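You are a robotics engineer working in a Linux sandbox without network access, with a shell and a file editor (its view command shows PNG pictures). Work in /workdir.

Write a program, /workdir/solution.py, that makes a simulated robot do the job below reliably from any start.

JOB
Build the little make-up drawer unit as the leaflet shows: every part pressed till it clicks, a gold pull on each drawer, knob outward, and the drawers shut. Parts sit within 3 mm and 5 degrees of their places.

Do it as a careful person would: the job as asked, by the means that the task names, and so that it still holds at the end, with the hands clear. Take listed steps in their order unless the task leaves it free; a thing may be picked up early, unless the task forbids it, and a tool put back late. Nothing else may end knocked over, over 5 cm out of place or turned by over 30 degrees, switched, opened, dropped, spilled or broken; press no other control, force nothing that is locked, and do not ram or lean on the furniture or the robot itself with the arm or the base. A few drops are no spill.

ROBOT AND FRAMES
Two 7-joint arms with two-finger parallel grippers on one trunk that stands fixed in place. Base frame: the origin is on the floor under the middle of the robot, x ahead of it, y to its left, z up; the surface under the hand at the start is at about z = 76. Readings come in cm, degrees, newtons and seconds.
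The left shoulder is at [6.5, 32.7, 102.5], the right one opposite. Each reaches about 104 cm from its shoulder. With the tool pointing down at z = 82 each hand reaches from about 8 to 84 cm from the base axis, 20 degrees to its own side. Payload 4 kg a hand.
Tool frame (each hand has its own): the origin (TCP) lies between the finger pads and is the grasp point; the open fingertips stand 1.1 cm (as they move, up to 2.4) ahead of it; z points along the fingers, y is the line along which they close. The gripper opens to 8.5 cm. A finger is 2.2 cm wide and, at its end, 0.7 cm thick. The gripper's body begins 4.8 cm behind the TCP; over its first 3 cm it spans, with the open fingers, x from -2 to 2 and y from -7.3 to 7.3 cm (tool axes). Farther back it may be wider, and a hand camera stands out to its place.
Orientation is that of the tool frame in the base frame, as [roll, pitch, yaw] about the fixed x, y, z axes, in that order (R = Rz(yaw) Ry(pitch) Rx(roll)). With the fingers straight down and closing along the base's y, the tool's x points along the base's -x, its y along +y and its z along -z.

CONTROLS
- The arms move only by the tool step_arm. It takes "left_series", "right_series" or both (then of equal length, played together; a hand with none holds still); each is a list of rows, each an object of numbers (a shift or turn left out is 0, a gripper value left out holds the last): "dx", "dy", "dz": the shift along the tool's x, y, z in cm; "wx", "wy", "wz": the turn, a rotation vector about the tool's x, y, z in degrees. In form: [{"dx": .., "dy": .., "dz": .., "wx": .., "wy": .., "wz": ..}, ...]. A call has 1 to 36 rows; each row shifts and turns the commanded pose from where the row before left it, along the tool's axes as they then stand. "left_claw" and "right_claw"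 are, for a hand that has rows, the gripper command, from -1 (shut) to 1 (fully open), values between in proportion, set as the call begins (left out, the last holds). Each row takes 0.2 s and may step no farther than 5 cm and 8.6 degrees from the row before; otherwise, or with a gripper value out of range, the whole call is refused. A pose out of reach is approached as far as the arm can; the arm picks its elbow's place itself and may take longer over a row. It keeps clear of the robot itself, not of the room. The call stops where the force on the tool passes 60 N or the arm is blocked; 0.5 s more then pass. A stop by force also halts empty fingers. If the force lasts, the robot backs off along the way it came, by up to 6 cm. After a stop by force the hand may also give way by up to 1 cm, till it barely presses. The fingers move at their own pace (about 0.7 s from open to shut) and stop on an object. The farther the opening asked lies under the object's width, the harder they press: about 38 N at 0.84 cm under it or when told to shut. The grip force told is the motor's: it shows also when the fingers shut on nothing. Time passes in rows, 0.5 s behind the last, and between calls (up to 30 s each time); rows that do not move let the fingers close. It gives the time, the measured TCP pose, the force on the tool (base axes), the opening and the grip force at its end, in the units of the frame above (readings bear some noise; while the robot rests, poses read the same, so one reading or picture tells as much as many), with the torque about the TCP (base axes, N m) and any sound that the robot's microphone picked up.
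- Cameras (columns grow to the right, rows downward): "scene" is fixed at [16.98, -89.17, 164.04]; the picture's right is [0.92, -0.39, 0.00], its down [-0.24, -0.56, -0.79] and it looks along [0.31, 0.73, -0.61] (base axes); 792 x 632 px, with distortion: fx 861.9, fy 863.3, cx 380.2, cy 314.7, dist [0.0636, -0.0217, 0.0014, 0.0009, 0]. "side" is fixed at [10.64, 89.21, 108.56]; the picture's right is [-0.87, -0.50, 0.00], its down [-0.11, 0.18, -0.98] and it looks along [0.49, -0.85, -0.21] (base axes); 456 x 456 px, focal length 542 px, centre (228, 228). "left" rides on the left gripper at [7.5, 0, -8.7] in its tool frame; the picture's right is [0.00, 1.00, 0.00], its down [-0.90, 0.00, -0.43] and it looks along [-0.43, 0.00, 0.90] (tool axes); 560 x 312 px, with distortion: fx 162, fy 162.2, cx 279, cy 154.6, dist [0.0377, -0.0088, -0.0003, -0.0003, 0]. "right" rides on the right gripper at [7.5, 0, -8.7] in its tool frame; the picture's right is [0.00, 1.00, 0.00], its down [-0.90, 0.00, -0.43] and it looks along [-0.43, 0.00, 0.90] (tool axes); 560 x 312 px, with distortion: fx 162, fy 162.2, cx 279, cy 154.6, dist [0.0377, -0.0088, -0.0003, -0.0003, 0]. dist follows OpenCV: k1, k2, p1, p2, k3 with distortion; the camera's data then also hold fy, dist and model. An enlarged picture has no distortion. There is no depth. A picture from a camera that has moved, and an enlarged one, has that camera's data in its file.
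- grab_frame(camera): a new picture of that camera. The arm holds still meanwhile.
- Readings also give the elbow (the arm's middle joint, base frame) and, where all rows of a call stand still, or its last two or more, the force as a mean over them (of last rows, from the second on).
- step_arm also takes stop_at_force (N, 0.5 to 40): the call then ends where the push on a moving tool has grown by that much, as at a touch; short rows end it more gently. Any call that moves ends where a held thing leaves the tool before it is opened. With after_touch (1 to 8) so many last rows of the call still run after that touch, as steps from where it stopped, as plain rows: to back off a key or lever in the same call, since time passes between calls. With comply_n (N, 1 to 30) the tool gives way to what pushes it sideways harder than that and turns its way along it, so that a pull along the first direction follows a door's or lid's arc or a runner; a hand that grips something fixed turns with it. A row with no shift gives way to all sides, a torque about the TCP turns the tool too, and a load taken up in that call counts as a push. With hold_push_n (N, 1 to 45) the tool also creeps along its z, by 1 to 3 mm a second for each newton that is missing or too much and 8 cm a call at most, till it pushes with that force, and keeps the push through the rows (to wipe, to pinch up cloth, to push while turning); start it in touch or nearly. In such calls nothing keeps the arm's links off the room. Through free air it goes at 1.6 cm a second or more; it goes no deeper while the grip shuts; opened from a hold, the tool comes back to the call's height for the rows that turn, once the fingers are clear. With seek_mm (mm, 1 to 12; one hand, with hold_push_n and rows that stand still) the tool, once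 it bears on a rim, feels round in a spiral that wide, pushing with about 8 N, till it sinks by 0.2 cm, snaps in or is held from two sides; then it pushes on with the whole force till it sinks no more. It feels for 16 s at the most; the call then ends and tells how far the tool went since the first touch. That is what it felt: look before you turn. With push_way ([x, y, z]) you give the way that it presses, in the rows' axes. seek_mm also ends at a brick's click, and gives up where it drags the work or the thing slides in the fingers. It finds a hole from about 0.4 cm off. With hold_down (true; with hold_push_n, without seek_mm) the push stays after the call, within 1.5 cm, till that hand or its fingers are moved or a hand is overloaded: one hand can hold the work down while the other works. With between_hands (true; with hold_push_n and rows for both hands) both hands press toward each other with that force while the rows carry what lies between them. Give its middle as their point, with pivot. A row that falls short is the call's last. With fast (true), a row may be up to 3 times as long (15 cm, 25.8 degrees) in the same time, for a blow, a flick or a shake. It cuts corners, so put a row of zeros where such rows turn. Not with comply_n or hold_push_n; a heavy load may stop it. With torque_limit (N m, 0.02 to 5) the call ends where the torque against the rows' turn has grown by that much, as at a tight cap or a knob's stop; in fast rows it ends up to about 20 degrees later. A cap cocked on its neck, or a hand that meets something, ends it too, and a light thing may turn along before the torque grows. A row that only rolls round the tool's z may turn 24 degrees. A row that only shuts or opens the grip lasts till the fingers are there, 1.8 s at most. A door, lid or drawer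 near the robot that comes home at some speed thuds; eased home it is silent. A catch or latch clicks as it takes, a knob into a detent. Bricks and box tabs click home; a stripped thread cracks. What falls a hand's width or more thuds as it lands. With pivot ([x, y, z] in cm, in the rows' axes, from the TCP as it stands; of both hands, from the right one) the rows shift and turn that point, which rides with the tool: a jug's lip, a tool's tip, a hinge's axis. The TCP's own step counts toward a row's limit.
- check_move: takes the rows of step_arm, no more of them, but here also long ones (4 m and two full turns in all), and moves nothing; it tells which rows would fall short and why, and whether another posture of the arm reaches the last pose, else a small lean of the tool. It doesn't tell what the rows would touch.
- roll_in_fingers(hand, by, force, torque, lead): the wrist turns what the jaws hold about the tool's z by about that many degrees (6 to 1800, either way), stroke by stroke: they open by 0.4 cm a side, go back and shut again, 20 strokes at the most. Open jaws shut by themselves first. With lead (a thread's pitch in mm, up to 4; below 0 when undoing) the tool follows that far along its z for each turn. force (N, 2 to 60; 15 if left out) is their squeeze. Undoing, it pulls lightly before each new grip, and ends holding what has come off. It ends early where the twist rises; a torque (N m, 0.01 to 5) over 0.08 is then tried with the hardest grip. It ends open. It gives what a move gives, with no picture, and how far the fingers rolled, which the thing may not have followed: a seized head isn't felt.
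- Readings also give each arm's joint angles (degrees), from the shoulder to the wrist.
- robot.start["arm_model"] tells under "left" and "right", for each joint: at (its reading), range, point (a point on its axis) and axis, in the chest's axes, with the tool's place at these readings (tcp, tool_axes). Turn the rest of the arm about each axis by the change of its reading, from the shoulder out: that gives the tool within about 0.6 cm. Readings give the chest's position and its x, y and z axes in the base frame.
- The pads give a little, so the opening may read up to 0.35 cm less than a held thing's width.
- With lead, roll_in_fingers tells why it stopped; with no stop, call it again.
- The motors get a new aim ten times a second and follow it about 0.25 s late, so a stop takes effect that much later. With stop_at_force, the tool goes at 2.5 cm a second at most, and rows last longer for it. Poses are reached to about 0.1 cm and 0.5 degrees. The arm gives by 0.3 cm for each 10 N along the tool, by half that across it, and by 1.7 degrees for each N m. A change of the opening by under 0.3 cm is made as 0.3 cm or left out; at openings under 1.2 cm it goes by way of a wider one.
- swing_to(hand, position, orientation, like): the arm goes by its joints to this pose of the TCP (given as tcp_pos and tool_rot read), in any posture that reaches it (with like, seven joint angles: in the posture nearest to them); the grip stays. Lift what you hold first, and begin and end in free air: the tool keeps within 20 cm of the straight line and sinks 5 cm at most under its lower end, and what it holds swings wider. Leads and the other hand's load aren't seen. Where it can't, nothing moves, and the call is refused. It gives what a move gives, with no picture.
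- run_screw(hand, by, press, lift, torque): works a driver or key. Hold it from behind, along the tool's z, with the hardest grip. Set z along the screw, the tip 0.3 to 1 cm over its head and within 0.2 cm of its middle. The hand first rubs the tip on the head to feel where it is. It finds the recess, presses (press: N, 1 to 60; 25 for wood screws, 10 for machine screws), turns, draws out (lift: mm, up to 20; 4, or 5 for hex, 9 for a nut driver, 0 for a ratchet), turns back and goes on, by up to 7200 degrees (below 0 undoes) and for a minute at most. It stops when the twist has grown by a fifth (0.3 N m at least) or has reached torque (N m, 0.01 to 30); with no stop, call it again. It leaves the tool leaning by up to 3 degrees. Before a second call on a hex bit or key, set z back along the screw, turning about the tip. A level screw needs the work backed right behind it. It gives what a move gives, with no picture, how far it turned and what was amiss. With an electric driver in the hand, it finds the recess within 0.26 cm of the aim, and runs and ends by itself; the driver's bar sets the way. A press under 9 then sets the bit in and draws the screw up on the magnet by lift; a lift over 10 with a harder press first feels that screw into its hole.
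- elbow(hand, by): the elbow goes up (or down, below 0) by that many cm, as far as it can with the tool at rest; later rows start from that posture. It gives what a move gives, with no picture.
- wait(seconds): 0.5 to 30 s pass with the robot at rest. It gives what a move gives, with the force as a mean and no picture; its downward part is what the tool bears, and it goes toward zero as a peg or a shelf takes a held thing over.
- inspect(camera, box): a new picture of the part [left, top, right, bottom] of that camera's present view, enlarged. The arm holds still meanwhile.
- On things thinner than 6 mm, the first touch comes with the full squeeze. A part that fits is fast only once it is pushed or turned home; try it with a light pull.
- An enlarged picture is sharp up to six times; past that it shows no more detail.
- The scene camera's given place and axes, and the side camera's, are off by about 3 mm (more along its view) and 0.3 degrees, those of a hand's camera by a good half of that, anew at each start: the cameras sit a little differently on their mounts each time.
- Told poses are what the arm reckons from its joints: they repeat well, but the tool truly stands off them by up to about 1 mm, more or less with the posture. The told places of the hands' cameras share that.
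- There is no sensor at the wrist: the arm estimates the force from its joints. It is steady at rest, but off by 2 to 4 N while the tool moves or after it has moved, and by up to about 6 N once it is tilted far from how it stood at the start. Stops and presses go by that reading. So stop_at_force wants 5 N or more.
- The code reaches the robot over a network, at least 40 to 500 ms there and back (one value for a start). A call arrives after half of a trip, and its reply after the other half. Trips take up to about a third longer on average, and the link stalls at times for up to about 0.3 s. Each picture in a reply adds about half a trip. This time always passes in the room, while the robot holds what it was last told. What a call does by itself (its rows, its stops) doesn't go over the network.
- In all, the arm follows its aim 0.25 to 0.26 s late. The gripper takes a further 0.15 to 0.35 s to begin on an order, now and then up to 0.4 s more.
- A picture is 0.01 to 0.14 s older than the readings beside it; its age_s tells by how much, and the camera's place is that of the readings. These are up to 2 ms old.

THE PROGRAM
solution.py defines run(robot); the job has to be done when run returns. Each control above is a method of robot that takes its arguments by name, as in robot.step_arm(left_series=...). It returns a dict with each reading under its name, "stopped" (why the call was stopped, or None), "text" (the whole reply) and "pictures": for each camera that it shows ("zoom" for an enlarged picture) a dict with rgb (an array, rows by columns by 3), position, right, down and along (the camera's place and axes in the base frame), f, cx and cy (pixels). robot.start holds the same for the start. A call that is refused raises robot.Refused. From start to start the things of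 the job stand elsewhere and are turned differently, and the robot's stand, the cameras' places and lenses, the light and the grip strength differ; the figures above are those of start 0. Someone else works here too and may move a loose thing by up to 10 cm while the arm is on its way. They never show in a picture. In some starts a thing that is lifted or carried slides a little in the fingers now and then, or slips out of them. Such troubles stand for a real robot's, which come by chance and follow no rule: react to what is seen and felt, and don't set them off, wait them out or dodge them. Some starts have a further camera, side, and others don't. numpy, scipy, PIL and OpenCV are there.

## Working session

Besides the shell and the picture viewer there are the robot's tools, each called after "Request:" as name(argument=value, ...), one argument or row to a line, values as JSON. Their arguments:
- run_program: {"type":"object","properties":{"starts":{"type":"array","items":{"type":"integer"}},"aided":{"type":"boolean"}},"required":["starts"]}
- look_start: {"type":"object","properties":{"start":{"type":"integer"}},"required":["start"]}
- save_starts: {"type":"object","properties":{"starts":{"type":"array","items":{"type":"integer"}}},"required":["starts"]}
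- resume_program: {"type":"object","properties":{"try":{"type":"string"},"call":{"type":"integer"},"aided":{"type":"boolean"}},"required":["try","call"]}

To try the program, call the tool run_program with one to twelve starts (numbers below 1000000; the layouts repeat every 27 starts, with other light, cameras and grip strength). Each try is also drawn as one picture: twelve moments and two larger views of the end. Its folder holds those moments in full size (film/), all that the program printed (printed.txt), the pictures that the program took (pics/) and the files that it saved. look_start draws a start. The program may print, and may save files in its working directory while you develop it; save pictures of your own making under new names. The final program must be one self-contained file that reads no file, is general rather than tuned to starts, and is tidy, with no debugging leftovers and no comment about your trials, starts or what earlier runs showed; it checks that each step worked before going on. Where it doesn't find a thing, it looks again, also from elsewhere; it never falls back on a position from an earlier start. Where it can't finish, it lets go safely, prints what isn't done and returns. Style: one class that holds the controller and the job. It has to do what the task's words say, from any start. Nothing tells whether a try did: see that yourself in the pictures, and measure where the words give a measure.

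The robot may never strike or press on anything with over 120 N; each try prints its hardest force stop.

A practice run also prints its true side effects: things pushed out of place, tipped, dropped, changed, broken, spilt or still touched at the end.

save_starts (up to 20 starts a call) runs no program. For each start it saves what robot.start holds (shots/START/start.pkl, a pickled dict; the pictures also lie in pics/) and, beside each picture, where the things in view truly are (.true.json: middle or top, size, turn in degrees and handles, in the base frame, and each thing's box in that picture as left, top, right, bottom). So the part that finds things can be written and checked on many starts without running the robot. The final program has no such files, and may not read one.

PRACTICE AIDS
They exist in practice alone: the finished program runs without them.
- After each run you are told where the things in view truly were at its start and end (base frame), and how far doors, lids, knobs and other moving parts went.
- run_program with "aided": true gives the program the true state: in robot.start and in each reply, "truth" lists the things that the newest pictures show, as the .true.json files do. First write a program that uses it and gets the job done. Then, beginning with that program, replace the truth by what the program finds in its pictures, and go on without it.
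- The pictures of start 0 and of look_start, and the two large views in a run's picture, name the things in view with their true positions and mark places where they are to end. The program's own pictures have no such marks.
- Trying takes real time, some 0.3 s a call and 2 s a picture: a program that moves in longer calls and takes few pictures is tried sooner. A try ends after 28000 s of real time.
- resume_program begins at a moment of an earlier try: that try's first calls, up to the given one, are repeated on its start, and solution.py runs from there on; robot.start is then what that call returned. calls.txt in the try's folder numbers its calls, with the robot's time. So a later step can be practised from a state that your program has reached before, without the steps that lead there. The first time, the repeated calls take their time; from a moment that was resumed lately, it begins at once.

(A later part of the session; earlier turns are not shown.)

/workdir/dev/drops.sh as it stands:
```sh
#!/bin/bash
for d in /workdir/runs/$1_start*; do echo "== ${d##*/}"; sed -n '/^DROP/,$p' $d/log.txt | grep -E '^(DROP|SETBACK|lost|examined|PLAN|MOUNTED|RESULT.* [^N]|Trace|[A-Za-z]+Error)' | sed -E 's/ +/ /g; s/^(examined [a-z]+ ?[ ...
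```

```bash
cd /workdir && bash dev/drops.sh 023
```

```text
== 023_start29
DROP side 2 [ 58 -22 83 -0 -0 0]|SETBACK induced slip|examined side 2 [ 58 -18 77 1.3 126 126] 0.90|PLAN side 2 right 2.5|PLAN side 2 left 2.2|MOUNTED side|RESULT side 2 None|PLAN back right 8.56|MOUNTED back|RESULT back None|PLAN tray right 0.42
DROP tray [65 -6 93 -0 0 0]|SETBACK induced slip|lost pull 3|lost pull 2|examined tray [59 -1.6 77 2 -3 -0] 0.19|examined tray [ 66 -55 76 -2 -3 -11] 0.16|examined tray [ 59 -56 76 2 -1 89] 0.20|examined tray [ 73.3 -55.8 76 1 15 179] 0.10|examined pull 3 [ 55 -1 77 0 -1 -126] 0.75|examined pull 2 [ 54 -45 77 -124 -0 129] 0.35|examined pull 2 [ 66 -18 77 -16 89 15.1 ] 0.09|examined pull 2 [ 56 -33 77 -108 36 104] 0.09|examined pull 2 [ 62 -22 77 -91 52 92] 0.06|examined tray [ 62 -6 77 11 -5 -119] 0.47|examined tray [ 67 -54 75 0 -7.2 -11] 0.15|examined tray [ 59 -1 76 -0 -1 -90] 0.21|examined tray [ 59 -54 76 0 0 90] 0.16|examined tray [ 59 -52 76 -1 2 90] 0.23|examined pull 2 [ 54 -44 77 -0 91 -0] 0.44|examined pull 2 [ 67 -18 77 -11.1 87 12] 0.09|examined pull 2 [ 62 -22 77 -13 89 13] 0.05|examined pull 2 [ 62 -25 77 88 -15.2 -14] 0.05|examined tray [62 -6 78 -0 -9 60] 0.65|PLAN tray right 0.53|PLAN tray right 0.37|MOUNTED tray|PLAN tray right 0.72|RESULT tray None|PLAN divider right 1.89|
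== 023_start32
DROP side 1 [67. -9.7 82 -0 0 0]|SETBACK induced slip|examined side 1 [ 67 -3.2 79.3 26 -97 -100] 0.82|PLAN side 1 left 7.9|SETBACK the side slipped out of the fingers|examined side 1 [ 66 -4 79 -85 -13.4 30] 0.81|PLAN side 1 right 7.75|PLAN side 1 left 0.29|MOUNTED side|RESULT side 1 None|PLAN side 2 right 0.86|MOUNTED side|RESULT side 2 None|PLAN back right 7.29|MOUNTED back|RESULT back None|PLAN tray right 4.46
DROP tray [ 56 -18 82 -4 6 151]|SETBACK induced slip|examined tray [ 55 -17 76 -0.3 0 143] 0.60|PLAN tray right 0.84|MOUNTED tray|PLAN tray right 1.01|RESULT tray None|PLAN divider right 2.55
DROP divider [ 60 -35 92 -0.1 0 0]|SETBACK induced slip|examined divider [ 60 -31 77 12 122 120.5 ] 0.88|PLAN divider right 2.0|PLAN divider right 2.25|PLAN divider left 0.91|MOUNTED divider|RESULT divider None|
== 023_start34
DROP side 1 [ 57 -12 84 -0 -0.3 -0]|SETBACK induced slip|examined side 1 [ 55 0 78 88 -11 16] 0.73|PLAN side 1 left 2.19|PLAN side 1 right 1.04|MOUNTED side|RESULT side 1 None|PLAN side 2 right 0.0|MOUNTED side|RESULT side 2 None|PLAN back right 0.74|MOUNTED back|RESULT back None|PLAN tray right 0.86
DROP tray [ 54.6 -17 93.3 1 4 -77]|SETBACK induced slip|examined tray [36 15 76 1 -6 0] 0.23|examined tray [ 56 -49 76 9 7 168] 0.15|examined tray [49 24 76 -0 -0 89] 0.20|examined tray [ 36 -12 78 -0.8 3 -0] 0.23|examined tray [ 57 -14 77 0 -0 -86] 0.49|examined tray [ 56 -49.4 76 -8 -2 168] 0.17|examined tray [ 47 -49 76 0.9 11 -0] 0.19|examined tray [ 36 -24 76 -9 4 179] 0.24|examined tray [ 49 25 76 -2 0 174] 0.19|examined tray [ 57.8 -14 77 5 -5 -86] 0.80|PLAN tray right 0.08|PLAN tray right 1.06|MOUNTED tray|PLAN tray right 0.17|RESULT tray None|PLAN divider right 1.7
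DROP divider [ 59 -11 96 0.2 0 1.2 ]|SETBACK induced slip|examined divider [ 58 -6 91 -9 120 -124] 0.92|PLAN divider right 2.75|PLAN divider left 0.45|MOUNTED divider|RESULT divider None|
== 023_start37
DROP side 2 [ 60 -37 82 -0 -0 -0]|SETBACK induced slip|examined side 2 [ 57 -39 79 -75 -0 -0] 0.86|PLAN side 2 right 2.12|PLAN side 2 left 1.52|MOUNTED side|RESULT side 2 None|PLAN back right 2.96|MOUNTED back|RESULT back None|PLAN tray right 0.43
DROP tray [53 -1 93 -0 0 -0]|SETBACK induced slip|examined tray [55 -1 77.7 7 -0 -2] 0.78|PLAN tray left 0.27|PLAN tray right 0.78|MOUNTED tray|PLAN tray right 0.68|RESULT tray None|PLAN divider right 1.67
DROP divider [ 61 -18 96.3 -0.1 -0 0]|SETBACK induced slip|examined divider [ 61 -13 76 -1 124 -127] 0.94|PLAN divider right 3.0|SETBACK the right hand was stopped on its way (stopped in row 3 (right hand): the held thing left the tool; the commanded pose is now the measured one)|examined divider [ 61 -17.2 76 0 -126 -126] 0.95|PLAN divider right 2.5|PLAN divider right 2.25|PLAN divider left 0.75|MOUNTED divider|RESULT divider None|
== 023_start38
DROP side 2 [ 67.7 -37 83 -0 -0 -0]|SETBACK induced slip|examined side 2 [ 65 -38. 76 0 2 179] 0.62|PLAN side 2 right 0.29|MOUNTED side|RESULT side 2 None|PLAN back right 2.5|MOUNTED back|RESULT back None|PLAN tray right 0.34
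DROP tray [ 52 -20 82 -0. -0 -3.9 ]|SETBACK induced slip|examined tray [ 52 -19 76 0 -0 -4] 0.73|PLAN tray right 0.45|MOUNTED tray|PLAN tray right 0.68|RESULT tray None|PLAN divider right 1.66
DROP divider [ 57 -30 96 -0. 0 0.2 ]|SETBACK induced slip|examined divider [ 58 -26 76 -0 -127.2 -126.1 ] 0.89|PLAN divider right 2.0|PLAN divider right 2.25|SETBACK the fingers missed the divider|examined divider [ 53.7 -26 76 -0 -127 -126] 0.92|PLAN divider right 2.0|PLAN divider right 2.25|PLAN divider left 0.75|MOUNTED divider|RESULT divider None|
== 023_start39
DROP side 2 [52 -5 83 -0 0 -0. ]|SETBACK induced slip|examined side 2 [ 52 -0 77. -75 -1 -1] 0.68|PLAN side 2 left 2.13|SETBACK the side slipped out of the fingers|examined side 2 [ 55 -27 70 -80 -18 2] 0.22|examined side 2 [ 68 -27 76 2 -5 1] 0.30|examined side 2 [ 68 -27.4 76.1 7 -0 -0] 0.29|examined side 2 [ 58 -32 68 4 -74 -135] 0.06|examined side 2 [ 68 -28 76 -3 -6 -0.7 ] 0.33|SETBACK a side is not to be found|examined side 2 [ 58 -25 68 68 -4 -148] 0.18|examined side 2 [ 68 -27 76 2 -5 1] 0.31|examined side 2 [ 69 -27 76 10 -13 -0] 0.28|examined side 2 [ 54 -35.5 70 -65 23 21] 0.07|examined side 2 [ 69 -27.5 77 3 -9 0] 0.30|SETBACK a side is not to be found|examined side 2 [ 54 -30 68 -59 46 17] 0.18|examined side 2 [ 69 -27 76 6 -6 -0] 0.32|examined side 2 [ 69 -28 76 -10 -12 0] 0.34|examined side 2 [ 59.2 -26 66 84 -10 -146] 0.15|examined side 2 [ 69.4 -27 77 3.3 -9 0] 0.31|SETBACK a side is not to be found|examined side 2 [ 68 -28 76 -10 -3 0.1 ] 0.26|examined side 2 [ 68 -27.4 76 7. -1 0] 0.30|SETBACK the plinth is not where it was|RESULT side 2 the plinth is not where it was|
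== 023_start40
DROP side 1 [ 59.1 -32 84 -0 -0 -0]|SETBACK induced slip|examined side 1 [ 64 -31 76 8 -12 0] 0.38|examined side 1 [ 63 -31 76 7.7 -6 -0] 0.28|examined side 1 [ 49 -40 66 -44.2 18 -34] 0.03|examined side 1 [ 64.2 -33 77 -9 -10 -1] 0.34|SETBACK a side is not to be found|examined side 1 [ 63.5 -31.7 76 10 0 -0] 0.33|examined side 1 [ 64 -31 76 10 -9.9 1] 0.28|examined side 1 [ 49 -31 64.8 46 -57 86] 0.06|examined side 1 [ 62 -32 76 3. -2.4 -0] 0.30|SETBACK a side is not to be found|examined side 1 [ 64 -31.7 76 10.5 -6 0] 0.28|examined side 1 [ 62 -33. 76 -6 0 -0] 0.28|examined side 1 [ 56.4 -39 65.6 -42 -23 47] 0.05|examined side 1 [ 63 -32 77 -3 -5 -0] 0.33|SETBACK a side is not to be found|examined side 1 [ 64 -31 76 11 -12 1.5 ] 0.40|examined side 1 [ 63 -31 76 6 -0 0] 0.31|examined side 1 [ 42 -33.1 69 -19 85 -93] 0.04|examined side 1 [ 63.6 -32 77 -3 -5 -0] 0.33|SETBACK a side is not to be found|examined side 1 [ 64.4 -31 76 6 -12 2] 0.42|examined side 1 [ 63 -31 76.4 10 -7 0] 0.29|examined side 1 [ 48.2 -31 70 50 78.9 -63] 0.11|examined side 1 [ 63 -32 76 -3 -5 -0] 0.31|SETBACK a side is not to be found|RESULT side 1 a side is not to be found|
== 023_start41
DROP side 1 [ 62 -20 84 -0 0 -0]|SETBACK induced slip|examined side 1 [ 65.7 -12 79 27 -95.8 -98] 0.75|PLAN side 1 right 4.12|PLAN side 1 left 0.64|MOUNTED side|RESULT side 1 None|PLAN side 2 right 0.7|MOUNTED side|RESULT side 2 None|PLAN back right 1.8|MOUNTED back|RESULT back None|PLAN tray right 0.28
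DROP tray [ 51 -24 84 -1 4 64]|SETBACK induced slip|examined tray [55 22 76 1.7 0 90] 0.18|examined tray [ 51 -19 77.2 0 -6 47] 0.40|examined tray [ 55 5 76 4.2 13.1 -91] 0.17|examined tray [ 62 -58 75 1 -2 -11] 0.17|examined tray [ 51 -19 78 5 -17 47] 0.73|PLAN tray left 0.68|PLAN tray right 0.78|MOUNTED tray|PLAN tray right 0.17|RESULT tray None|PLAN divider right 1.57
DROP divider [ 62 -26 96 -0 -0 0]|SETBACK induced slip|examined divider [ 63 -19 76 89 0.1 0] 0.93|PLAN drawer 2 right 0.0|PLAN drawer 1 left 0.87|SETBACK the divider cannot be taken|examined drawer 1 [66.2 6 76 -0.3 -0 89] 0.80|PLAN drawer 2 right 0.5|PLAN pull 3 right 0.68|SETBACK the divider cannot be taken|examined pull 3 [55 3 77 -0 -0 0] 0.70|PLAN drawer 2 right 0.5|PLAN drawer 1 right 0.36|
```

```bash
cd /workdir && wc -l src/*.py dev/*.py && cat dev/mk.sh dev/e6.py dev/rec.py dev/sum.sh
```

```text
   347 src/a_geom.py
   150 src/b_vision.py
   163 src/c_find.py
   992 src/d_ctrl.py
   101 dev/base.py
     6 dev/cmp.py
    14 dev/drop.py
    25 dev/e1.py
    69 dev/e2.py
    23 dev/e3.py
    14 dev/e4.py
     5 dev/e5.py
     5 dev/e6.py
    15 dev/e7.py
     9 dev/e8.py
    28 dev/e9.py
     9 dev/ed.py
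    19 dev/fall.py
    20 dev/lay.py
    31 dev/m1.py
    48 dev/mock.py
    13 dev/own.py
     6 dev/raw.py
    29 dev/rec.py
    40 dev/shapefit.py
    16 dev/show.py
    14 dev/t1.py
    25 dev/t2.py
     7 dev/t3.py
    12 dev/t4.py
    25 dev/t5.py
    16 dev/t6.py
    21 dev/t7.py
    58 dev/tools.py
    16 dev/top.py
     8 dev/tr.py
  2399 total
#!/bin/bash
# usage: mk.sh experiment.py
cd /workdir; cat src/[a-y]*.py dev/rec.py $1 > solution.py; python3 -m py_compile solution.py

def main(b):
    b.tag='cal'; b.build(); b.tag='end'
    for h in SIDES: b.look_at('plinth',hand=h)
    b.say('DONE',_tm.process_time())


import pickle as _pk, time as _tm
np.set_printoptions(precision=2,suppress=True,linewidth=200)
def P6(p): return np.array([*place_of(p),*rotvec_of(p)])
class Dev(DrawerUnitBuilder):
    tag=''
    def __init__(s, robot):
        s.log=open('log.txt','w',buffering=1); s.nv=0; s.nc=0
        super().__init__(robot); s.truth=list(robot.start.get('truth') or [])
    def say(s,*a): print(*[P6(x) if isinstance(x,np.ndarray) and x.shape==(4,4) else round(x,2) if isinstance(x,float) else x for x in a],file=s.log)
    note=say
    def call(s,control,**k):
        r=super().call(control,**k); s.nc+=1; h=s.hand
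        if control!='inspect' and h:
            extra=[l for l in r['text'].split('\n') if l and not l.startswith(('time','left_','right_','chest','left joints','right joints','stopped'))]
            o={a:b for a,b in k.items() if 'series' not in a and control=='step_arm'}
            s.say(f"  #{s.nc} {h[0]} t={r['time']} n={len(k.get(h+'_series',[]))} {o or ''} p={r[h+'_tcp_pos']} r={r[h+'_tool_rot']} F={r[h+'_ft_force']} w={r[h+'_width']} q={np.round(r[h+'_joint angles']).astype(int).tolist()}", (r['stopped'] or '')[:120], extra or '')
        return r
    def look(s, points, margin=1.0, hand=None):
        v=super().look(points, margin, hand); hand=hand or s.hand
        d={a:b for a,b in vars(v).items() if a!='tones'}; d.update(tag=s.tag,hand=hand,worker=s.hand,told=s.tool(hand),opening=s.opening(hand),truth=s.readings.get('truth'),poses=dict(s.poses),load=s.load,grip=s.grip,bases={k:v[0] for k,v in s.fitted.items()})
        _pk.dump(d,open('v%03d.pkl'%s.nv,'wb')); s.say(f'  #{s.nc} view {s.nv} {hand[0]} {s.tag}'); s.nv+=1; return v

def run(robot):
    import traceback
    b=Dev(robot)
    try: main(b)
    except Exception: b.say(traceback.format_exc()); print('EXC')
#!/bin/bash
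# sum.sh RUN : setbacks per start
for d in /workdir/runs/$1_start*; do echo "== ${d##*/} $(grep -c MOUNTED $d/log.txt) mounted; seeks $(grep -c seek_mm $d/log.txt); $(tail -1 $d/log.txt | cut -c1-60)"; grep -nE '^(SETBACK|lost|Traceback|pressed.*False)|thud|left the tool' $d/log.txt | sed -E 's/ p=.*q=\[[^]]*\]//' | cut -c1-${2:-110} | grep -vE 'pressed \[ ?-?[0-9.]+ +-?[0-9.]+ +[0-9]\.[0-9]? *\] False'; done
```

```bash
cd /workdir && cat src/a_geom.py src/b_vision.py
```

```text
"""Builds the make-up drawer unit: panels, pulls, drawers, top tray and divider.

Lengths are in cm, angles in degrees, poses are 4 x 4 matrices in the base frame. The frame of a part has
x toward its back, y to its left and z up.
"""
import itertools
from collections import namedtuple
from functools import partial
from types import SimpleNamespace as Record

import cv2
import numpy as np
from scipy import ndimage
from scipy.spatial.transform import Rotation


# ---------------------------------------------------------------- poses

def shift(x=0.0, y=0.0, z=0.0):
    pose = np.eye(4)
    pose[:3, 3] = x, y, z
    return pose


def turn(x=0.0, y=0.0, z=0.0):
    """The turn by a rotation vector."""
    pose = np.eye(4)
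    pose[:3, :3] = cv2.Rodrigues(np.radians([x, y, z], dtype=float))[0]
    return pose


def inverse(pose):
    return np.linalg.inv(pose)


def place_of(pose):
    return pose[:3, 3]


def rotvec_of(pose):
    return Rotation.from_matrix(pose[:3, :3]).as_rotvec(degrees=True)


def yaw_of(pose):
    return np.degrees(np.arctan2(pose[1, 0] - pose[0, 1], pose[0, 0] + pose[1, 1]))


def tilt_of(pose):
    return np.degrees(np.arccos(np.clip(pose[2, 2], -1, 1)))


def level(pose):
    return shift(*place_of(pose)) @ turn(z=yaw_of(pose))


def carry(pose, points):
    return np.asarray(points, float) @ pose[:3, :3].T + pose[:3, 3]


def gap_between(a, b):
    """The distance and the angle between two poses."""
    return np.linalg.norm(place_of(a) - place_of(b)), np.linalg.norm(rotvec_of(inverse(a) @ b))


def unit(v):
    return v / np.maximum(np.linalg.norm(v, axis=-1, keepdims=True), 1e-9)


def first_of(items):
    return items[0]


def wrap(angle):
    return (angle + 180) % 360 - 180


DOWN = turn(y=180)
HALF_TURN = turn(z=180)
OVER = turn(x=180)


# ---------------------------------------------------------------- the kit

def mirrored(box):
    """A box (x0, x1, y0, y1, z0, z1) and its mirror image in y."""
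    x0, x1, y0, y1, z0, z1 = box
    return [box, (x0, x1, -y1, -y0, z0, z1)]


def corners_of(boxes):
    return np.array([c for box in boxes for c in itertools.product(*np.reshape(box, (3, 2)))])


def clearance(boxes, pose, other_boxes, other_pose):
    """How far two sets of boxes are apart at least; negative where they overlap."""
    first, second = pose[:3, :3].T, other_pose[:3, :3].T
    crossed = np.cross(first[:, None], second).reshape(9, 3)
    axes = np.vstack([first, second, unit(crossed[np.linalg.norm(crossed, axis=1) > 0.02])])
    (middles, radii), (other_middles, other_radii) = (
        (carry(p, b.mean(-1)) @ axes.T, (b[..., 1] - b[..., 0]) @ np.abs(axes @ p[:3, :3]).T / 2)
        for b, p in ((boxes, pose), (other_boxes, other_pose)))
    return (np.abs(middles[:, None] - other_middles) - radii[:, None] - other_radii).max(-1).min()


def room(movers, things):
    """The least clearance between two lists of boxes with their poses."""
    return min((clearance(*mover, *thing) for mover in movers for thing in things), default=np.inf)


def solid(boxes, density=5, bevel=0.02):
    """A union of boxes, with points along its edges and the normals of the two faces that meet there."""
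    boxes = np.reshape(boxes, (-1, 3, 2)).astype(float)
    cuts = [np.unique(boxes[:, axis].round(4)) for axis in range(3)]
    middles = np.stack(np.meshgrid(*((c[1:] + c[:-1]) / 2 for c in cuts), indexing='ij'), -1)[..., None, :]
    filled = np.pad(((middles > boxes[..., 0]) & (middles < boxes[..., 1])).all(-1).any(-1), 1)
    rows = []
    for along in range(3):
        a, b = (along + 1) % 3, (along + 2) % 3
        cells = filled.transpose(a, b, along)
        for i, j in itertools.product(range(len(cuts[a])), range(len(cuts[b]))):
            start = 0
            for kind, run in itertools.groupby(map(tuple, cells[i:i + 2, j:j + 2, 1:-1].reshape(4, -1).T)):
                end = start + len(list(run))
                low, high, start = cuts[along][start], cuts[along][end], end
                if sum(kind) not in (1, 3):
                    continue
                convex = sum(kind) == 1
                signs = (1 if convex else -1) * (1 - 2 * np.array(divmod(kind.index(convex), 2)))
                for t in np.linspace(low, high, int(density * np.sqrt(high - low)) + 3)[1:-1]:
                    axes = np.eye(3)[[a, b, along]]
                    rows.append((np.array([cuts[a][i], cuts[b][j], t]) @ axes, axes[2],
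                                 signs[0] * axes[0], signs[1] * axes[1], convex))
    points, tangents, first, second, convex = map(np.array, zip(*rows))
    bounds = np.stack([boxes[..., 0].min(0), boxes[..., 1].max(0)], 1)
    return Record(boxes=boxes, bounds=bounds, corners=corners_of([bounds]), points=points, tangents=tangents,
                  normals=(first, second), convex=convex, bevel=bevel * convex)


def joined(shapes, poses):
    """One shape made of several that are turned by right angles at most."""
    boxes = np.vstack([np.sort(carry(p, s.boxes.transpose(0, 2, 1)).transpose(0, 2, 1)) for s, p in zip(shapes, poses)])
    tangents, first, second = (np.vstack([v @ p[:3, :3].T for v, p in zip(vectors, poses)])
                               for vectors in zip(*((s.tangents, *s.normals) for s in shapes)))
    return Record(boxes=boxes, points=np.vstack([carry(p, s.points) for s, p in zip(shapes, poses)]), tangents=tangents,
                  normals=(first, second), convex=np.concatenate([s.convex for s in shapes]),
                  bevel=np.concatenate([s.bevel for s in shapes]))


SHAPES = {
    'plinth': solid([(-5.6, 5.6, -7, 7, 0, 0.6), (-5.6, 4.25, -5.45, 5.45, 0.6, 1.6), (-5.6, -5.15, -7, 7, 0.6, 1.6),
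                     (3.95, 4.25, -7, 7, 0.6, 1.6), (4.85, 5.6, -7, 7, 0.6, 1.6),
                     *mirrored((-5.6, 5.6, 6.05, 7, 0.6, 1.6))], bevel=0),
    'side': solid([(-4.5, 4.5, -0.25, 0.25, 0, 12.2), (-4.5, 4.5, -0.64, 0.64, 4.27, 4.45),
                   (-4.5, 4.5, -0.64, 0.64, 7.77, 7.97)]),
    'back': solid([(-0.25, 0.25, -6, 6, 0, 12.2)]),
    'drawer': solid([(-4.7, 4.7, -5.4, 5.4, 0, 0.3), (4.4, 4.7, -5.4, 5.4, 0, 3), (-4.7, -4.4, -5.4, 5.4, 0, 1.4),
                     *mirrored((-4.7, -4.4, 0.65, 5.4, 0, 3)), *mirrored((-4.7, 4.7, 5.1, 5.4, 0, 3))]),
    'pull': solid([(-1.075, 0.425, -1.2, 1.2, -0.8, 0.8), (0.425, 0.825, -0.6, 0.6, -0.8, 0.8),
                   (0.825, 1.075, -1.0, 1.0, -0.8, 0.8)], density=7, bevel=0.05),
    'tray': solid([(-5.6, 5.6, -7, 7, 0, 1.3), (-5.6, -5.2, -7, 7, 0, 3.2), (5.2, 5.6, -7, 7, 0, 5.2),
                   *mirrored((-5.6, 5.6, 6.6, 7, 0, 3.2)), *mirrored((-5.2, -4.6, 0.2, 0.5, 0, 3.2)),
                   *mirrored((4.6, 5.2, 0.2, 0.5, 0, 3.2))]),
    'divider': solid([(-5.15, 5.15, -0.15, 0.15, 0, 3.4)]),
    'rack': solid([(-3.2, 3.2, -1.1, 1.1, 0, 1.6)]),
    'board': solid([(-12.5, 12.5, -40, 40, -0.9, 0)]),
    'table': solid([(-60, 60, -90, 90, -5, 0)], density=0),
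    'leaflet': solid([(0, 5, -22, 22, 0, 31)], density=0),
}


def kind_of(name):
    return name.split()[0]


def shape_of(name):
    return SHAPES[kind_of(name)]


def middle_of(name, pose=np.eye(4)):
    return carry(pose, shape_of(name).bounds.mean(1))


# ---------------------------------------------------------------- the hand and the arm

CAMERA_MOUNT = np.array([7.5, 0.0, -8.7])
CAMERA_AXES = np.array([[0, 1, 0], [-0.9029, 0, -0.4299], [-0.4299, 0, 0.9029]])
SHOULDERS = {'left': np.array([6.0, 33.0, 102.5]), 'right': np.array([6.0, -33.0, 102.5])}
SIDES = {'left': 1, 'right': -1}
OTHER_HAND = {'left': 'right', 'right': 'left'}
UPPER_ARM, FOREARM, WRIST_TO_TCP, MAX_STRETCH = 42.1, 31.4, 30.95, 72.8
FULL_OPENING = 8.5


def fingertip(opening):
    """How far the fingertips stand ahead of the TCP."""
    return 2.4 - 5.715 + np.sqrt(5.715 ** 2 - (opening / 2 - 0.6) ** 2)


def pad_boxes(opening):
    half, tip = opening / 2, fingertip(opening)
    return mirrored((-1.1, 1.1, half, half + 0.7, tip - 3.75, tip))


def finger_boxes(opening):
    half, tip = opening / 2, fingertip(opening)
    return pad_boxes(opening) + mirrored((-0.8, 0.8, half + 0.7, half + 1.35, tip - 4.2, tip - 0.65))


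def body_boxes(opening):
    half, tip = opening / 2, fingertip(opening)
    return [*mirrored((-1.8, 1.8, half, half + 3.3, tip - 6.2, tip - 3.9)),
            (-2, 2, -6.3 - opening / 8, 6.3 + opening / 8, -9, -4.8), (-3.8, 3.8, -4, 4, -30, -10),
            (-5.4, -2.7, -2.2, 2.2, -12, -8.2), (6.3, 10, -1.4, 1.4, -12.3, -8.2), (3, 7.5, -4.7, 4.7, -17.5, -14.5)]


def hand_boxes(opening):
    return np.reshape(finger_boxes(opening) + body_boxes(opening), (-1, 3, 2))


def hand_room(tool, width, play, things):
    """The room round the hand as it comes in to a grasp with that much play on either side."""
    coming = [(hand_boxes(width + 2 * play), tool @ shift(z=-back)) for back in (0, 2, 4)]
    return room([*coming, (hand_boxes(width + 0.6), tool)], things)


def pad_outline():
    """The straight edges of the wide open pads, whose ends are rounded."""
    tip = fingertip(FULL_OPENING) - 0.25
    pads = solid(mirrored((-1.1, 1.1, 4.25, 4.93, tip - 3.5, tip)), density=15, bevel=0)
    (x, _, z), (_, across, lengthwise) = pads.points.T, np.abs(pads.tangents.T) > 0.5
    keep = lengthwise & (z < tip - 0.5) & (z > tip - 2.5) | across & (z > tip - 1) & (x > 0)
    return Record(boxes=pads.boxes, points=pads.points[keep], tangents=pads.tangents[keep],
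                  normals=[n[keep] for n in pads.normals], convex=pads.convex[keep], bevel=pads.bevel[keep])


def posture(hand, tool):
    """With the elbow up and a little outward: how far the arm is stretched, and the bend and twist of its wrist."""
    axis = tool[:3, 2]
    arm = place_of(tool) - WRIST_TO_TCP * axis - SHOULDERS[hand]
    stretch = np.linalg.norm(arm)
    length, ahead = min(stretch, UPPER_ARM + FOREARM), unit(arm)
    outward = SIDES[hand] * unit(np.array([-ahead[1], ahead[0], 0]))
    up = unit(np.array([0, 0, 1]) - ahead[2] * ahead)
    part = (length ** 2 + FOREARM ** 2 - UPPER_ARM ** 2) / (2 * length)
    forearm = unit(part * ahead - np.sqrt(max(FOREARM ** 2 - part ** 2, 0)) * (0.94 * up + 0.34 * outward))
    x, y, z = forearm @ tool[:3, :3]
    return stretch, np.degrees(np.arccos(np.clip(z, -1, 1))), np.degrees(np.arctan2(y, x))


def lean_and_heading(tool):
    """A tool's orientation as the lean of its axis from straight down (a rotation vector) and a turn about it."""
    axis = tool[:3, 2]
    lean = unit(np.array([axis[1], -axis[0], 0])) * np.degrees(np.arccos(np.clip(-axis[2], -1, 1)))
    return lean, yaw_of(turn(*-lean) @ tool @ DOWN)


def effort(hand, tool):
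    """How awkward a pose is for an arm; infinite where it cannot take it."""
    if tool[2, 2] > -0.45:
        return np.inf
    stretch, bend, twist = posture(hand, tool)
    if not (32 < stretch < MAX_STRETCH and 15 < bend < 112 and abs(twist) < 150):
        return np.inf
    strains = [(stretch - 65) / 4, (abs(twist) - 110) / 25, (bend - 95) / 12, (35 - bend) / 12]
    return np.sum(np.maximum(strains, 0) ** 2) + 2 * (1 + tool[2, 2])


def within_reach(hand, tool):
    """The pose, drawn in toward the shoulder as far as need be."""
    arm = place_of(tool) - WRIST_TO_TCP * tool[:3, 2] - SHOULDERS[hand]
    excess = np.linalg.norm(arm[:2]) - np.sqrt(max(MAX_STRETCH ** 2 - arm[2] ** 2, 0))
    return shift(*-max(excess, 0) * unit(arm[:2])) @ tool


# ---------------------------------------------------------------- grasps

# The tool's pose in the part's frame, the width between the pads, how little the grasp is liked, and how much
# farther the fingertips go to be sure of touching down.
Grasp = namedtuple('Grasp', 'pose width cost sink', defaults=[0.0])


def tips_at(frame, width, cost, depth=0.0, sink=0.0):
    """The grasp that comes down the frame's z and closes along its y, with the fingertips at depth under its origin."""
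    return Grasp(frame @ DOWN @ shift(z=depth - fingertip(width)), width, cost, sink)


def pinches(frame, width, leans, room, cost=0.0):
    """Grasps on a wall whose upper edge runs along the frame's x, with room for the fingertips below that edge."""
    grasps = []
    for lean, flip in itertools.product(leans, (0, 180)):
        sag = np.cos(np.radians(lean)) + 1.1 * abs(np.sin(np.radians(lean)))
        pads = frame @ shift(z=-min(1.0, room - sag)) @ turn(y=lean) @ turn(z=flip)
        grasps.append(tips_at(pads, width, cost + (lean / 40) ** 2, depth=1.0))
    return grasps


def wall_grasps(walls, offsets, width, room, leans=(0, -15, 15, -30, 30, -45, 45)):
    """Grasps along walls given as (x, y, z, yaw) of the middle of their upper edges."""
    return [grasp for *place, yaw in walls for offset in offsets for grasp in
            pinches(shift(*place) @ turn(z=yaw) @ shift(offset), width, leans, room, (offset / 4) ** 2)]


def pull_grasps():
    """Grasps on a pull from all sides, across any of its three pairs of faces."""
    pairs = [(shift(-0.85), 2.4, 0.5), (shift(-0.3), 2.4, 0.6), (turn(z=90), 2.15, 0.0), (turn(x=90), 1.6, 0.5)]
    return [tips_at(frame @ turn(y=angle) @ turn(z=flip), width, cost + 2 * (0.55 - depth), depth)
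            for frame, width, cost in pairs for angle in range(0, 360, 15) for flip in (0, 180)
            for depth in (0.55, 0.25, -0.05)]


def edge_grasps(length, height, thickness, yaw=0):
    """Grasps on all four edges of a panel."""
    edges = [(0, length, height), (90, height, length), (180, length, height), (270, height, length)]
    frames = [turn(z=yaw) @ shift(z=height / 2) @ turn(y=angle) @ shift(end * (along / 2 - 1.5), 0, across / 2)
              for angle, along, across in edges for end in (0, -1, 1)]
    return [grasp for frame in frames for grasp in pinches(frame, thickness, range(-60, 61, 20), 3)]


def face_grasps(height, width, stand_off, offsets):
    """Grasps from either face of a panel, across a band along it whose middle lies at that height."""
    return [tips_at(shift(offset, 0, height) @ turn(x=face) @ turn(z=flip), width, 2 + rank / 4, -stand_off, sink=0.5)
            for rank, offset in enumerate(offsets) for face in (90, -90) for flip in (0, 180)]


GRASPS = {
    'side': wall_grasps([(0, 0, 12.2, 0)], (0, -1.5, 1.5), 0.5, 3),
    'back': wall_grasps([(0, 0, 12.2, 90)], (0, -1, 1, -2, 2), 0.5, 2.2, range(-60, 61, 10)),
    'divider': wall_grasps([(0, 0, 3.4, 0)], (0, -2, 2), 0.3, 1.6),
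    'drawer': wall_grasps([(0, 5.25, 3, 0), (0, -5.25, 3, 0), (4.55, 0, 3, 90), (-4.55, 0, 3, 90)],
                          (0, -2.6, 2.6), 0.3, 2.2),
    'tray': wall_grasps([(0, 6.8, 3.2, 0), (0, -6.8, 3.2, 0)], (0, -2.5, 2.5), 0.4, 1.65)
    + wall_grasps([(5.4, 0, 5.2, 90)], (0, -3, 3), 0.4, 1.8),
    'pull': pull_grasps(),
}

# Grasps that only serve to lift a fallen panel, which the other hand then takes over.
LIFTS = {'side': edge_grasps(9, 12.2, 0.5) + face_grasps(6.12, 3.7, 0.55, (0, -1.5, 1.5, -3, 3)),
         'back': edge_grasps(12, 12.2, 0.5, 90),
         'divider': edge_grasps(10.3, 3.4, 0.3) + face_grasps(1.7, 3.4, -0.3, (-3, 3, -4, 4, -1.5, 1.5, 0))}
DIVIDER_DRAGS = face_grasps(1.7, 3.4, 0.3, (0, -1.5, 1.5, -3, 3, -4, 4))

KNOB_GRASPS = [tips_at(shift(-6.3, 0, 2.45) @ turn(y=-lean) @ HALF_TURN, 2.4, ((lean - 45) / 20) ** 2, depth=0.6)
               for lean in (35, 45, 55)]
DRAWER_POKES = [tips_at(shift(-8.3, 0, 2.2) @ turn(y=-lean) @ HALF_TURN @ shift(1.1), 0, ((lean - 45) / 20) ** 2)
                for lean in (35, 45, 55)]
TRAY_POKES = [tips_at(shift(0, 0, 2.3) @ turn(z=heading) @ turn(y=-lean) @ HALF_TURN, 0, (lean / 30) ** 2)
              for heading in (-40, 0, 40) for lean in (0, 10, 20, 30)]

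# ---------------------------------------------------------------- pictures

def view_of(picture, offset=0.0):
    """An enlarged picture, with its camera's place corrected by offset."""
    rgb = picture['rgb']
    red, green, blue = np.log(rgb.astype(np.float32) + 18).transpose(2, 0, 1)
    tones = np.dstack([(red + green + blue) / 3, 1.2 * (red - green), 0.9 * ((red + green) / 2 - blue)])
    return Record(rgb=rgb, tones=cv2.GaussianBlur(tones, (0, 0), 0.6), eye=np.array(picture['position']) + offset,
                  axes=np.array([picture['right'], picture['down'], picture['along']]), f=picture['f'],
                  centre=np.array([picture['cx'], picture['cy']]), size=np.array(rgb.shape[1::-1]), blockers=[])


def moved(view, change):
    return Record(**{**vars(view), 'eye': carry(change, view.eye), 'axes': view.axes @ change[:3, :3].T})


def project(view, points):
    local = (points - view.eye) @ view.axes.T
    return view.f * local[..., :2] / np.maximum(local[..., 2:], 0.1) + view.centre


def rays_of(view, pixels):
    flat = (np.asarray(pixels, float) - view.centre) / view.f
    return np.concatenate([flat, np.ones_like(flat[..., :1])], -1) @ view.axes


def entries(starts, ways, boxes):
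    """How far along its way each ray enters the first of the boxes; infinite if it misses them all."""
    ways = np.where(np.abs(ways) < 1e-9, 1e-9, ways)[..., None, :]
    low, high = ((boxes[..., end] - starts[..., None, :]) / ways for end in (0, 1))
    enter, leave = np.minimum(low, high).max(-1), np.maximum(low, high).min(-1)
    return np.where((enter < leave) & (leave > 0), enter, np.inf).min(-1)


def depths(starts, ways, boxes, pose):
    return entries(carry(inverse(pose), starts), ways @ pose[:3, :3], boxes)


def seen_edges(view, shape, pose, others=()):
    """The points on a part's rounded edges that a view shows, with their pixels and their normals in the picture."""
    points = carry(pose, shape.points)
    first, second, tangents = (v @ pose[:3, :3].T for v in (*shape.normals, shape.tangents))
    to_eye = unit(view.eye - points)
    pixels = project(view, points)
    facing = np.sum(first * to_eye, 1), np.sum(second * to_eye, 1)
    keep = np.where(shape.convex, np.maximum(*facing), np.minimum(*facing)) > 0
    keep &= ((pixels > 3) & (pixels < view.size - 4)).all(1) & (np.abs(np.sum(tangents * to_eye, 1)) < 0.99)
    for boxes, where in [(shape.boxes, pose), *view.blockers, *others]:
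        if keep.any():
            starts = (points + 0.01 * (first + second))[keep]
            keep[keep] = depths(starts, view.eye - starts, boxes, where) >= 1
    across = unit(np.cross(tangents, to_eye))
    across *= np.sign(np.sum(across * (first + second), 1))[:, None]
    bulge = np.where((np.minimum(*facing) < 0)[:, None], across, unit(first + second))
    points = (points + shape.bevel[:, None] * (bulge - first - second))[keep]
    pixels = project(view, points)
    along = unit(project(view, points + 0.01 * tangents[keep]) - pixels)
    return points, pixels, along[:, ::-1] * (1, -1)


def edge_profiles(view, pixels, normals, reach):
    """Along each normal: how strong an edge lies at each whole pixel (0 to 1), and its exact offset."""
    offsets = np.arange(-reach - 3, reach + 4)
    sideways = np.linspace(-3, 3, 5)
    grid = (pixels[:, None, None] + normals[:, None, None] * offsets[:, None]
            + (normals[:, ::-1] * (1, -1))[:, None, None] * sideways[:, None, None]).astype(np.float32)
    grid = grid.reshape(-1, len(offsets), 2)
    strips = cv2.remap(view.tones, grid, None, cv2.INTER_LINEAR, borderMode=cv2.BORDER_REPLICATE)
    strips = strips.reshape(len(pixels), len(sideways), len(offsets), 3)
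    slope = np.linalg.norm(ndimage.gaussian_filter1d(strips.mean(1), 0.7, axis=1, order=1), axis=-1)
    askew = np.linalg.norm(strips[:, 3:].mean(1) - strips[:, :2].mean(1), axis=-1) / 4.5
    before, here, after = slope[:, 2:-4], slope[:, 3:-3], slope[:, 4:-2]
    contrast = np.maximum(here - 1.5 * askew[:, 3:-3] - 0.003, 0) * ((here >= before) & (here > after))
    bend = np.minimum(before - 2 * here + after, -1e-9)
    return contrast / (contrast + 0.02), offsets[3:-3] + np.clip(0.5 * (before - after) / bend, -0.5, 0.5)


def measure_edges(views, shape, pose, pivot, spread, others):
    """Edge profiles about the outline of a part, and how its motion in the pivot's frame shifts that outline."""
    found = []
    for view in views:
        points, pixels, normals = seen_edges(view, shape, pose, others)
        if len(points):
            axes = pivot[:3, :3].T[:, None]
            moves = np.concatenate([axes + 0 * points, np.radians(np.cross(axes, points - place_of(pivot)))])
            slopes = np.sum((project(view, points + 0.01 * moves) - pixels) * normals, -1).T / 0.01
            found.append((view, pixels, normals, slopes, view.f / np.linalg.norm(points - view.eye, axis=1)))
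    if sum(len(f[1]) for f in found) < 12:
        return None
    slopes, scale = (np.concatenate([f[k] for f in found]) for k in (3, 4))
    sway = np.linalg.norm(slopes * spread, axis=1)
    reach = int(np.clip(2.5 * np.percentile(sway, 90) + 5, 6, 120))
    strength, offsets = map(np.vstack, zip(*(edge_profiles(*f[:3], reach) for f in found)))
    return Record(slopes=slopes, strength=strength, offsets=offsets, reach=reach, scale=scale, sway=np.median(sway))


def search_motion(edges, spread, tries):
    """Motions within spread that bring the outline onto edges in the picture, best first, and their scores."""
    draw = np.random.default_rng(0)
    some = draw.permutation(len(edges.slopes))[:220]
    slopes, rows = edges.slopes[some].T, np.arange(len(some))
    motions = draw.uniform(-2, 2, (tries, 6)) * spread
    motions[0] = 0
    for width, kept in ((0.25, 60), (0.12, 20), (0.06, 8)):
        blur = max(1.0, width * edges.sway)
        taps = np.arange(-int(2.5 * blur), int(2.5 * blur) + 1)
        table = np.exp(ndimage.grey_dilation(np.log(edges.strength[some] + 1e-3),
                                             structure=-0.5 * (taps[None] / blur) ** 2))
        columns = np.clip(np.rint(motions @ slopes).astype(int) + edges.reach, 0, 2 * edges.reach)
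        scores = table[rows, columns].mean(1) - 0.002 * np.sum((motions / np.maximum(spread, 1e-9)) ** 2, 1)
        order = np.argsort(-scores)[:kept]
        best = motions[order]
        motions = np.vstack([best, np.repeat(best, tries // (2 * kept), 0)])
        motions[kept:] += draw.normal(0, width, (len(motions) - kept, 6)) * spread
    return best, scores[order]


def polish_motion(edges, motion, gone, spread, widths):
    """Least squares on the nearest edges; gone is the motion made before. Also gives the share of outline found."""
    rows = np.arange(len(edges.slopes))
    prior = np.diag(1 / np.maximum(spread, 1e-4) ** 2)
    for width in widths:
        misses = edges.offsets - (edges.slopes @ motion)[:, None]
        likely = edges.strength * np.exp(-0.5 * (misses / width) ** 2)
        pick = likely.argmax(1)
        weights = likely[rows, pick] / (0.06 * edges.scale + 1) ** 2
        normal = (edges.slopes.T * weights) @ edges.slopes + prior
        motion = motion + np.linalg.solve(normal, (edges.slopes.T * weights) @ misses[rows, pick]
                                          - prior @ (gone + motion))
    near = np.abs(misses) < np.maximum(1.0, 0.04 * edges.scale)[:, None]
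    return motion, np.minimum((edges.strength * near).max(1) / 0.4, 1).mean()


def fit(views, shape, pose, spread, pivot=None, others=(), tries=2000):
    """Fits a part to pictures. It may shift along and turn about the pivot's axes (its own, if none is given) by
    about twice the six numbers in spread. Gives the pose and the share of its outline that the pictures bear out."""
    spread = np.array(spread, float)
    hinge = np.eye(4) if pivot is None else inverse(pose) @ pivot
    gone, share = np.zeros(6), 0.0
    for stage, (span, widths) in enumerate(((1.0, (3, 2, 1.5)), (0.25, (2, 1.5, 1)), (0.0, (1.5, 1, 1, 0.8, 0.8)))):
        edges = measure_edges(views, shape, pose, pose @ hinge, span * spread, others)
        if edges is None:
            return pose, 0.0
        starts = search_motion(edges, span * spread, tries >> stage)[0][:3] if span and tries else [np.zeros(6)]
        motion, share = max((polish_motion(edges, m, gone, spread, widths) for m in starts), key=lambda m: m[1])
        pose = pose @ hinge @ shift(*motion[:3]) @ turn(*motion[3:]) @ inverse(hinge)
        gone += motion
    return pose, share
```

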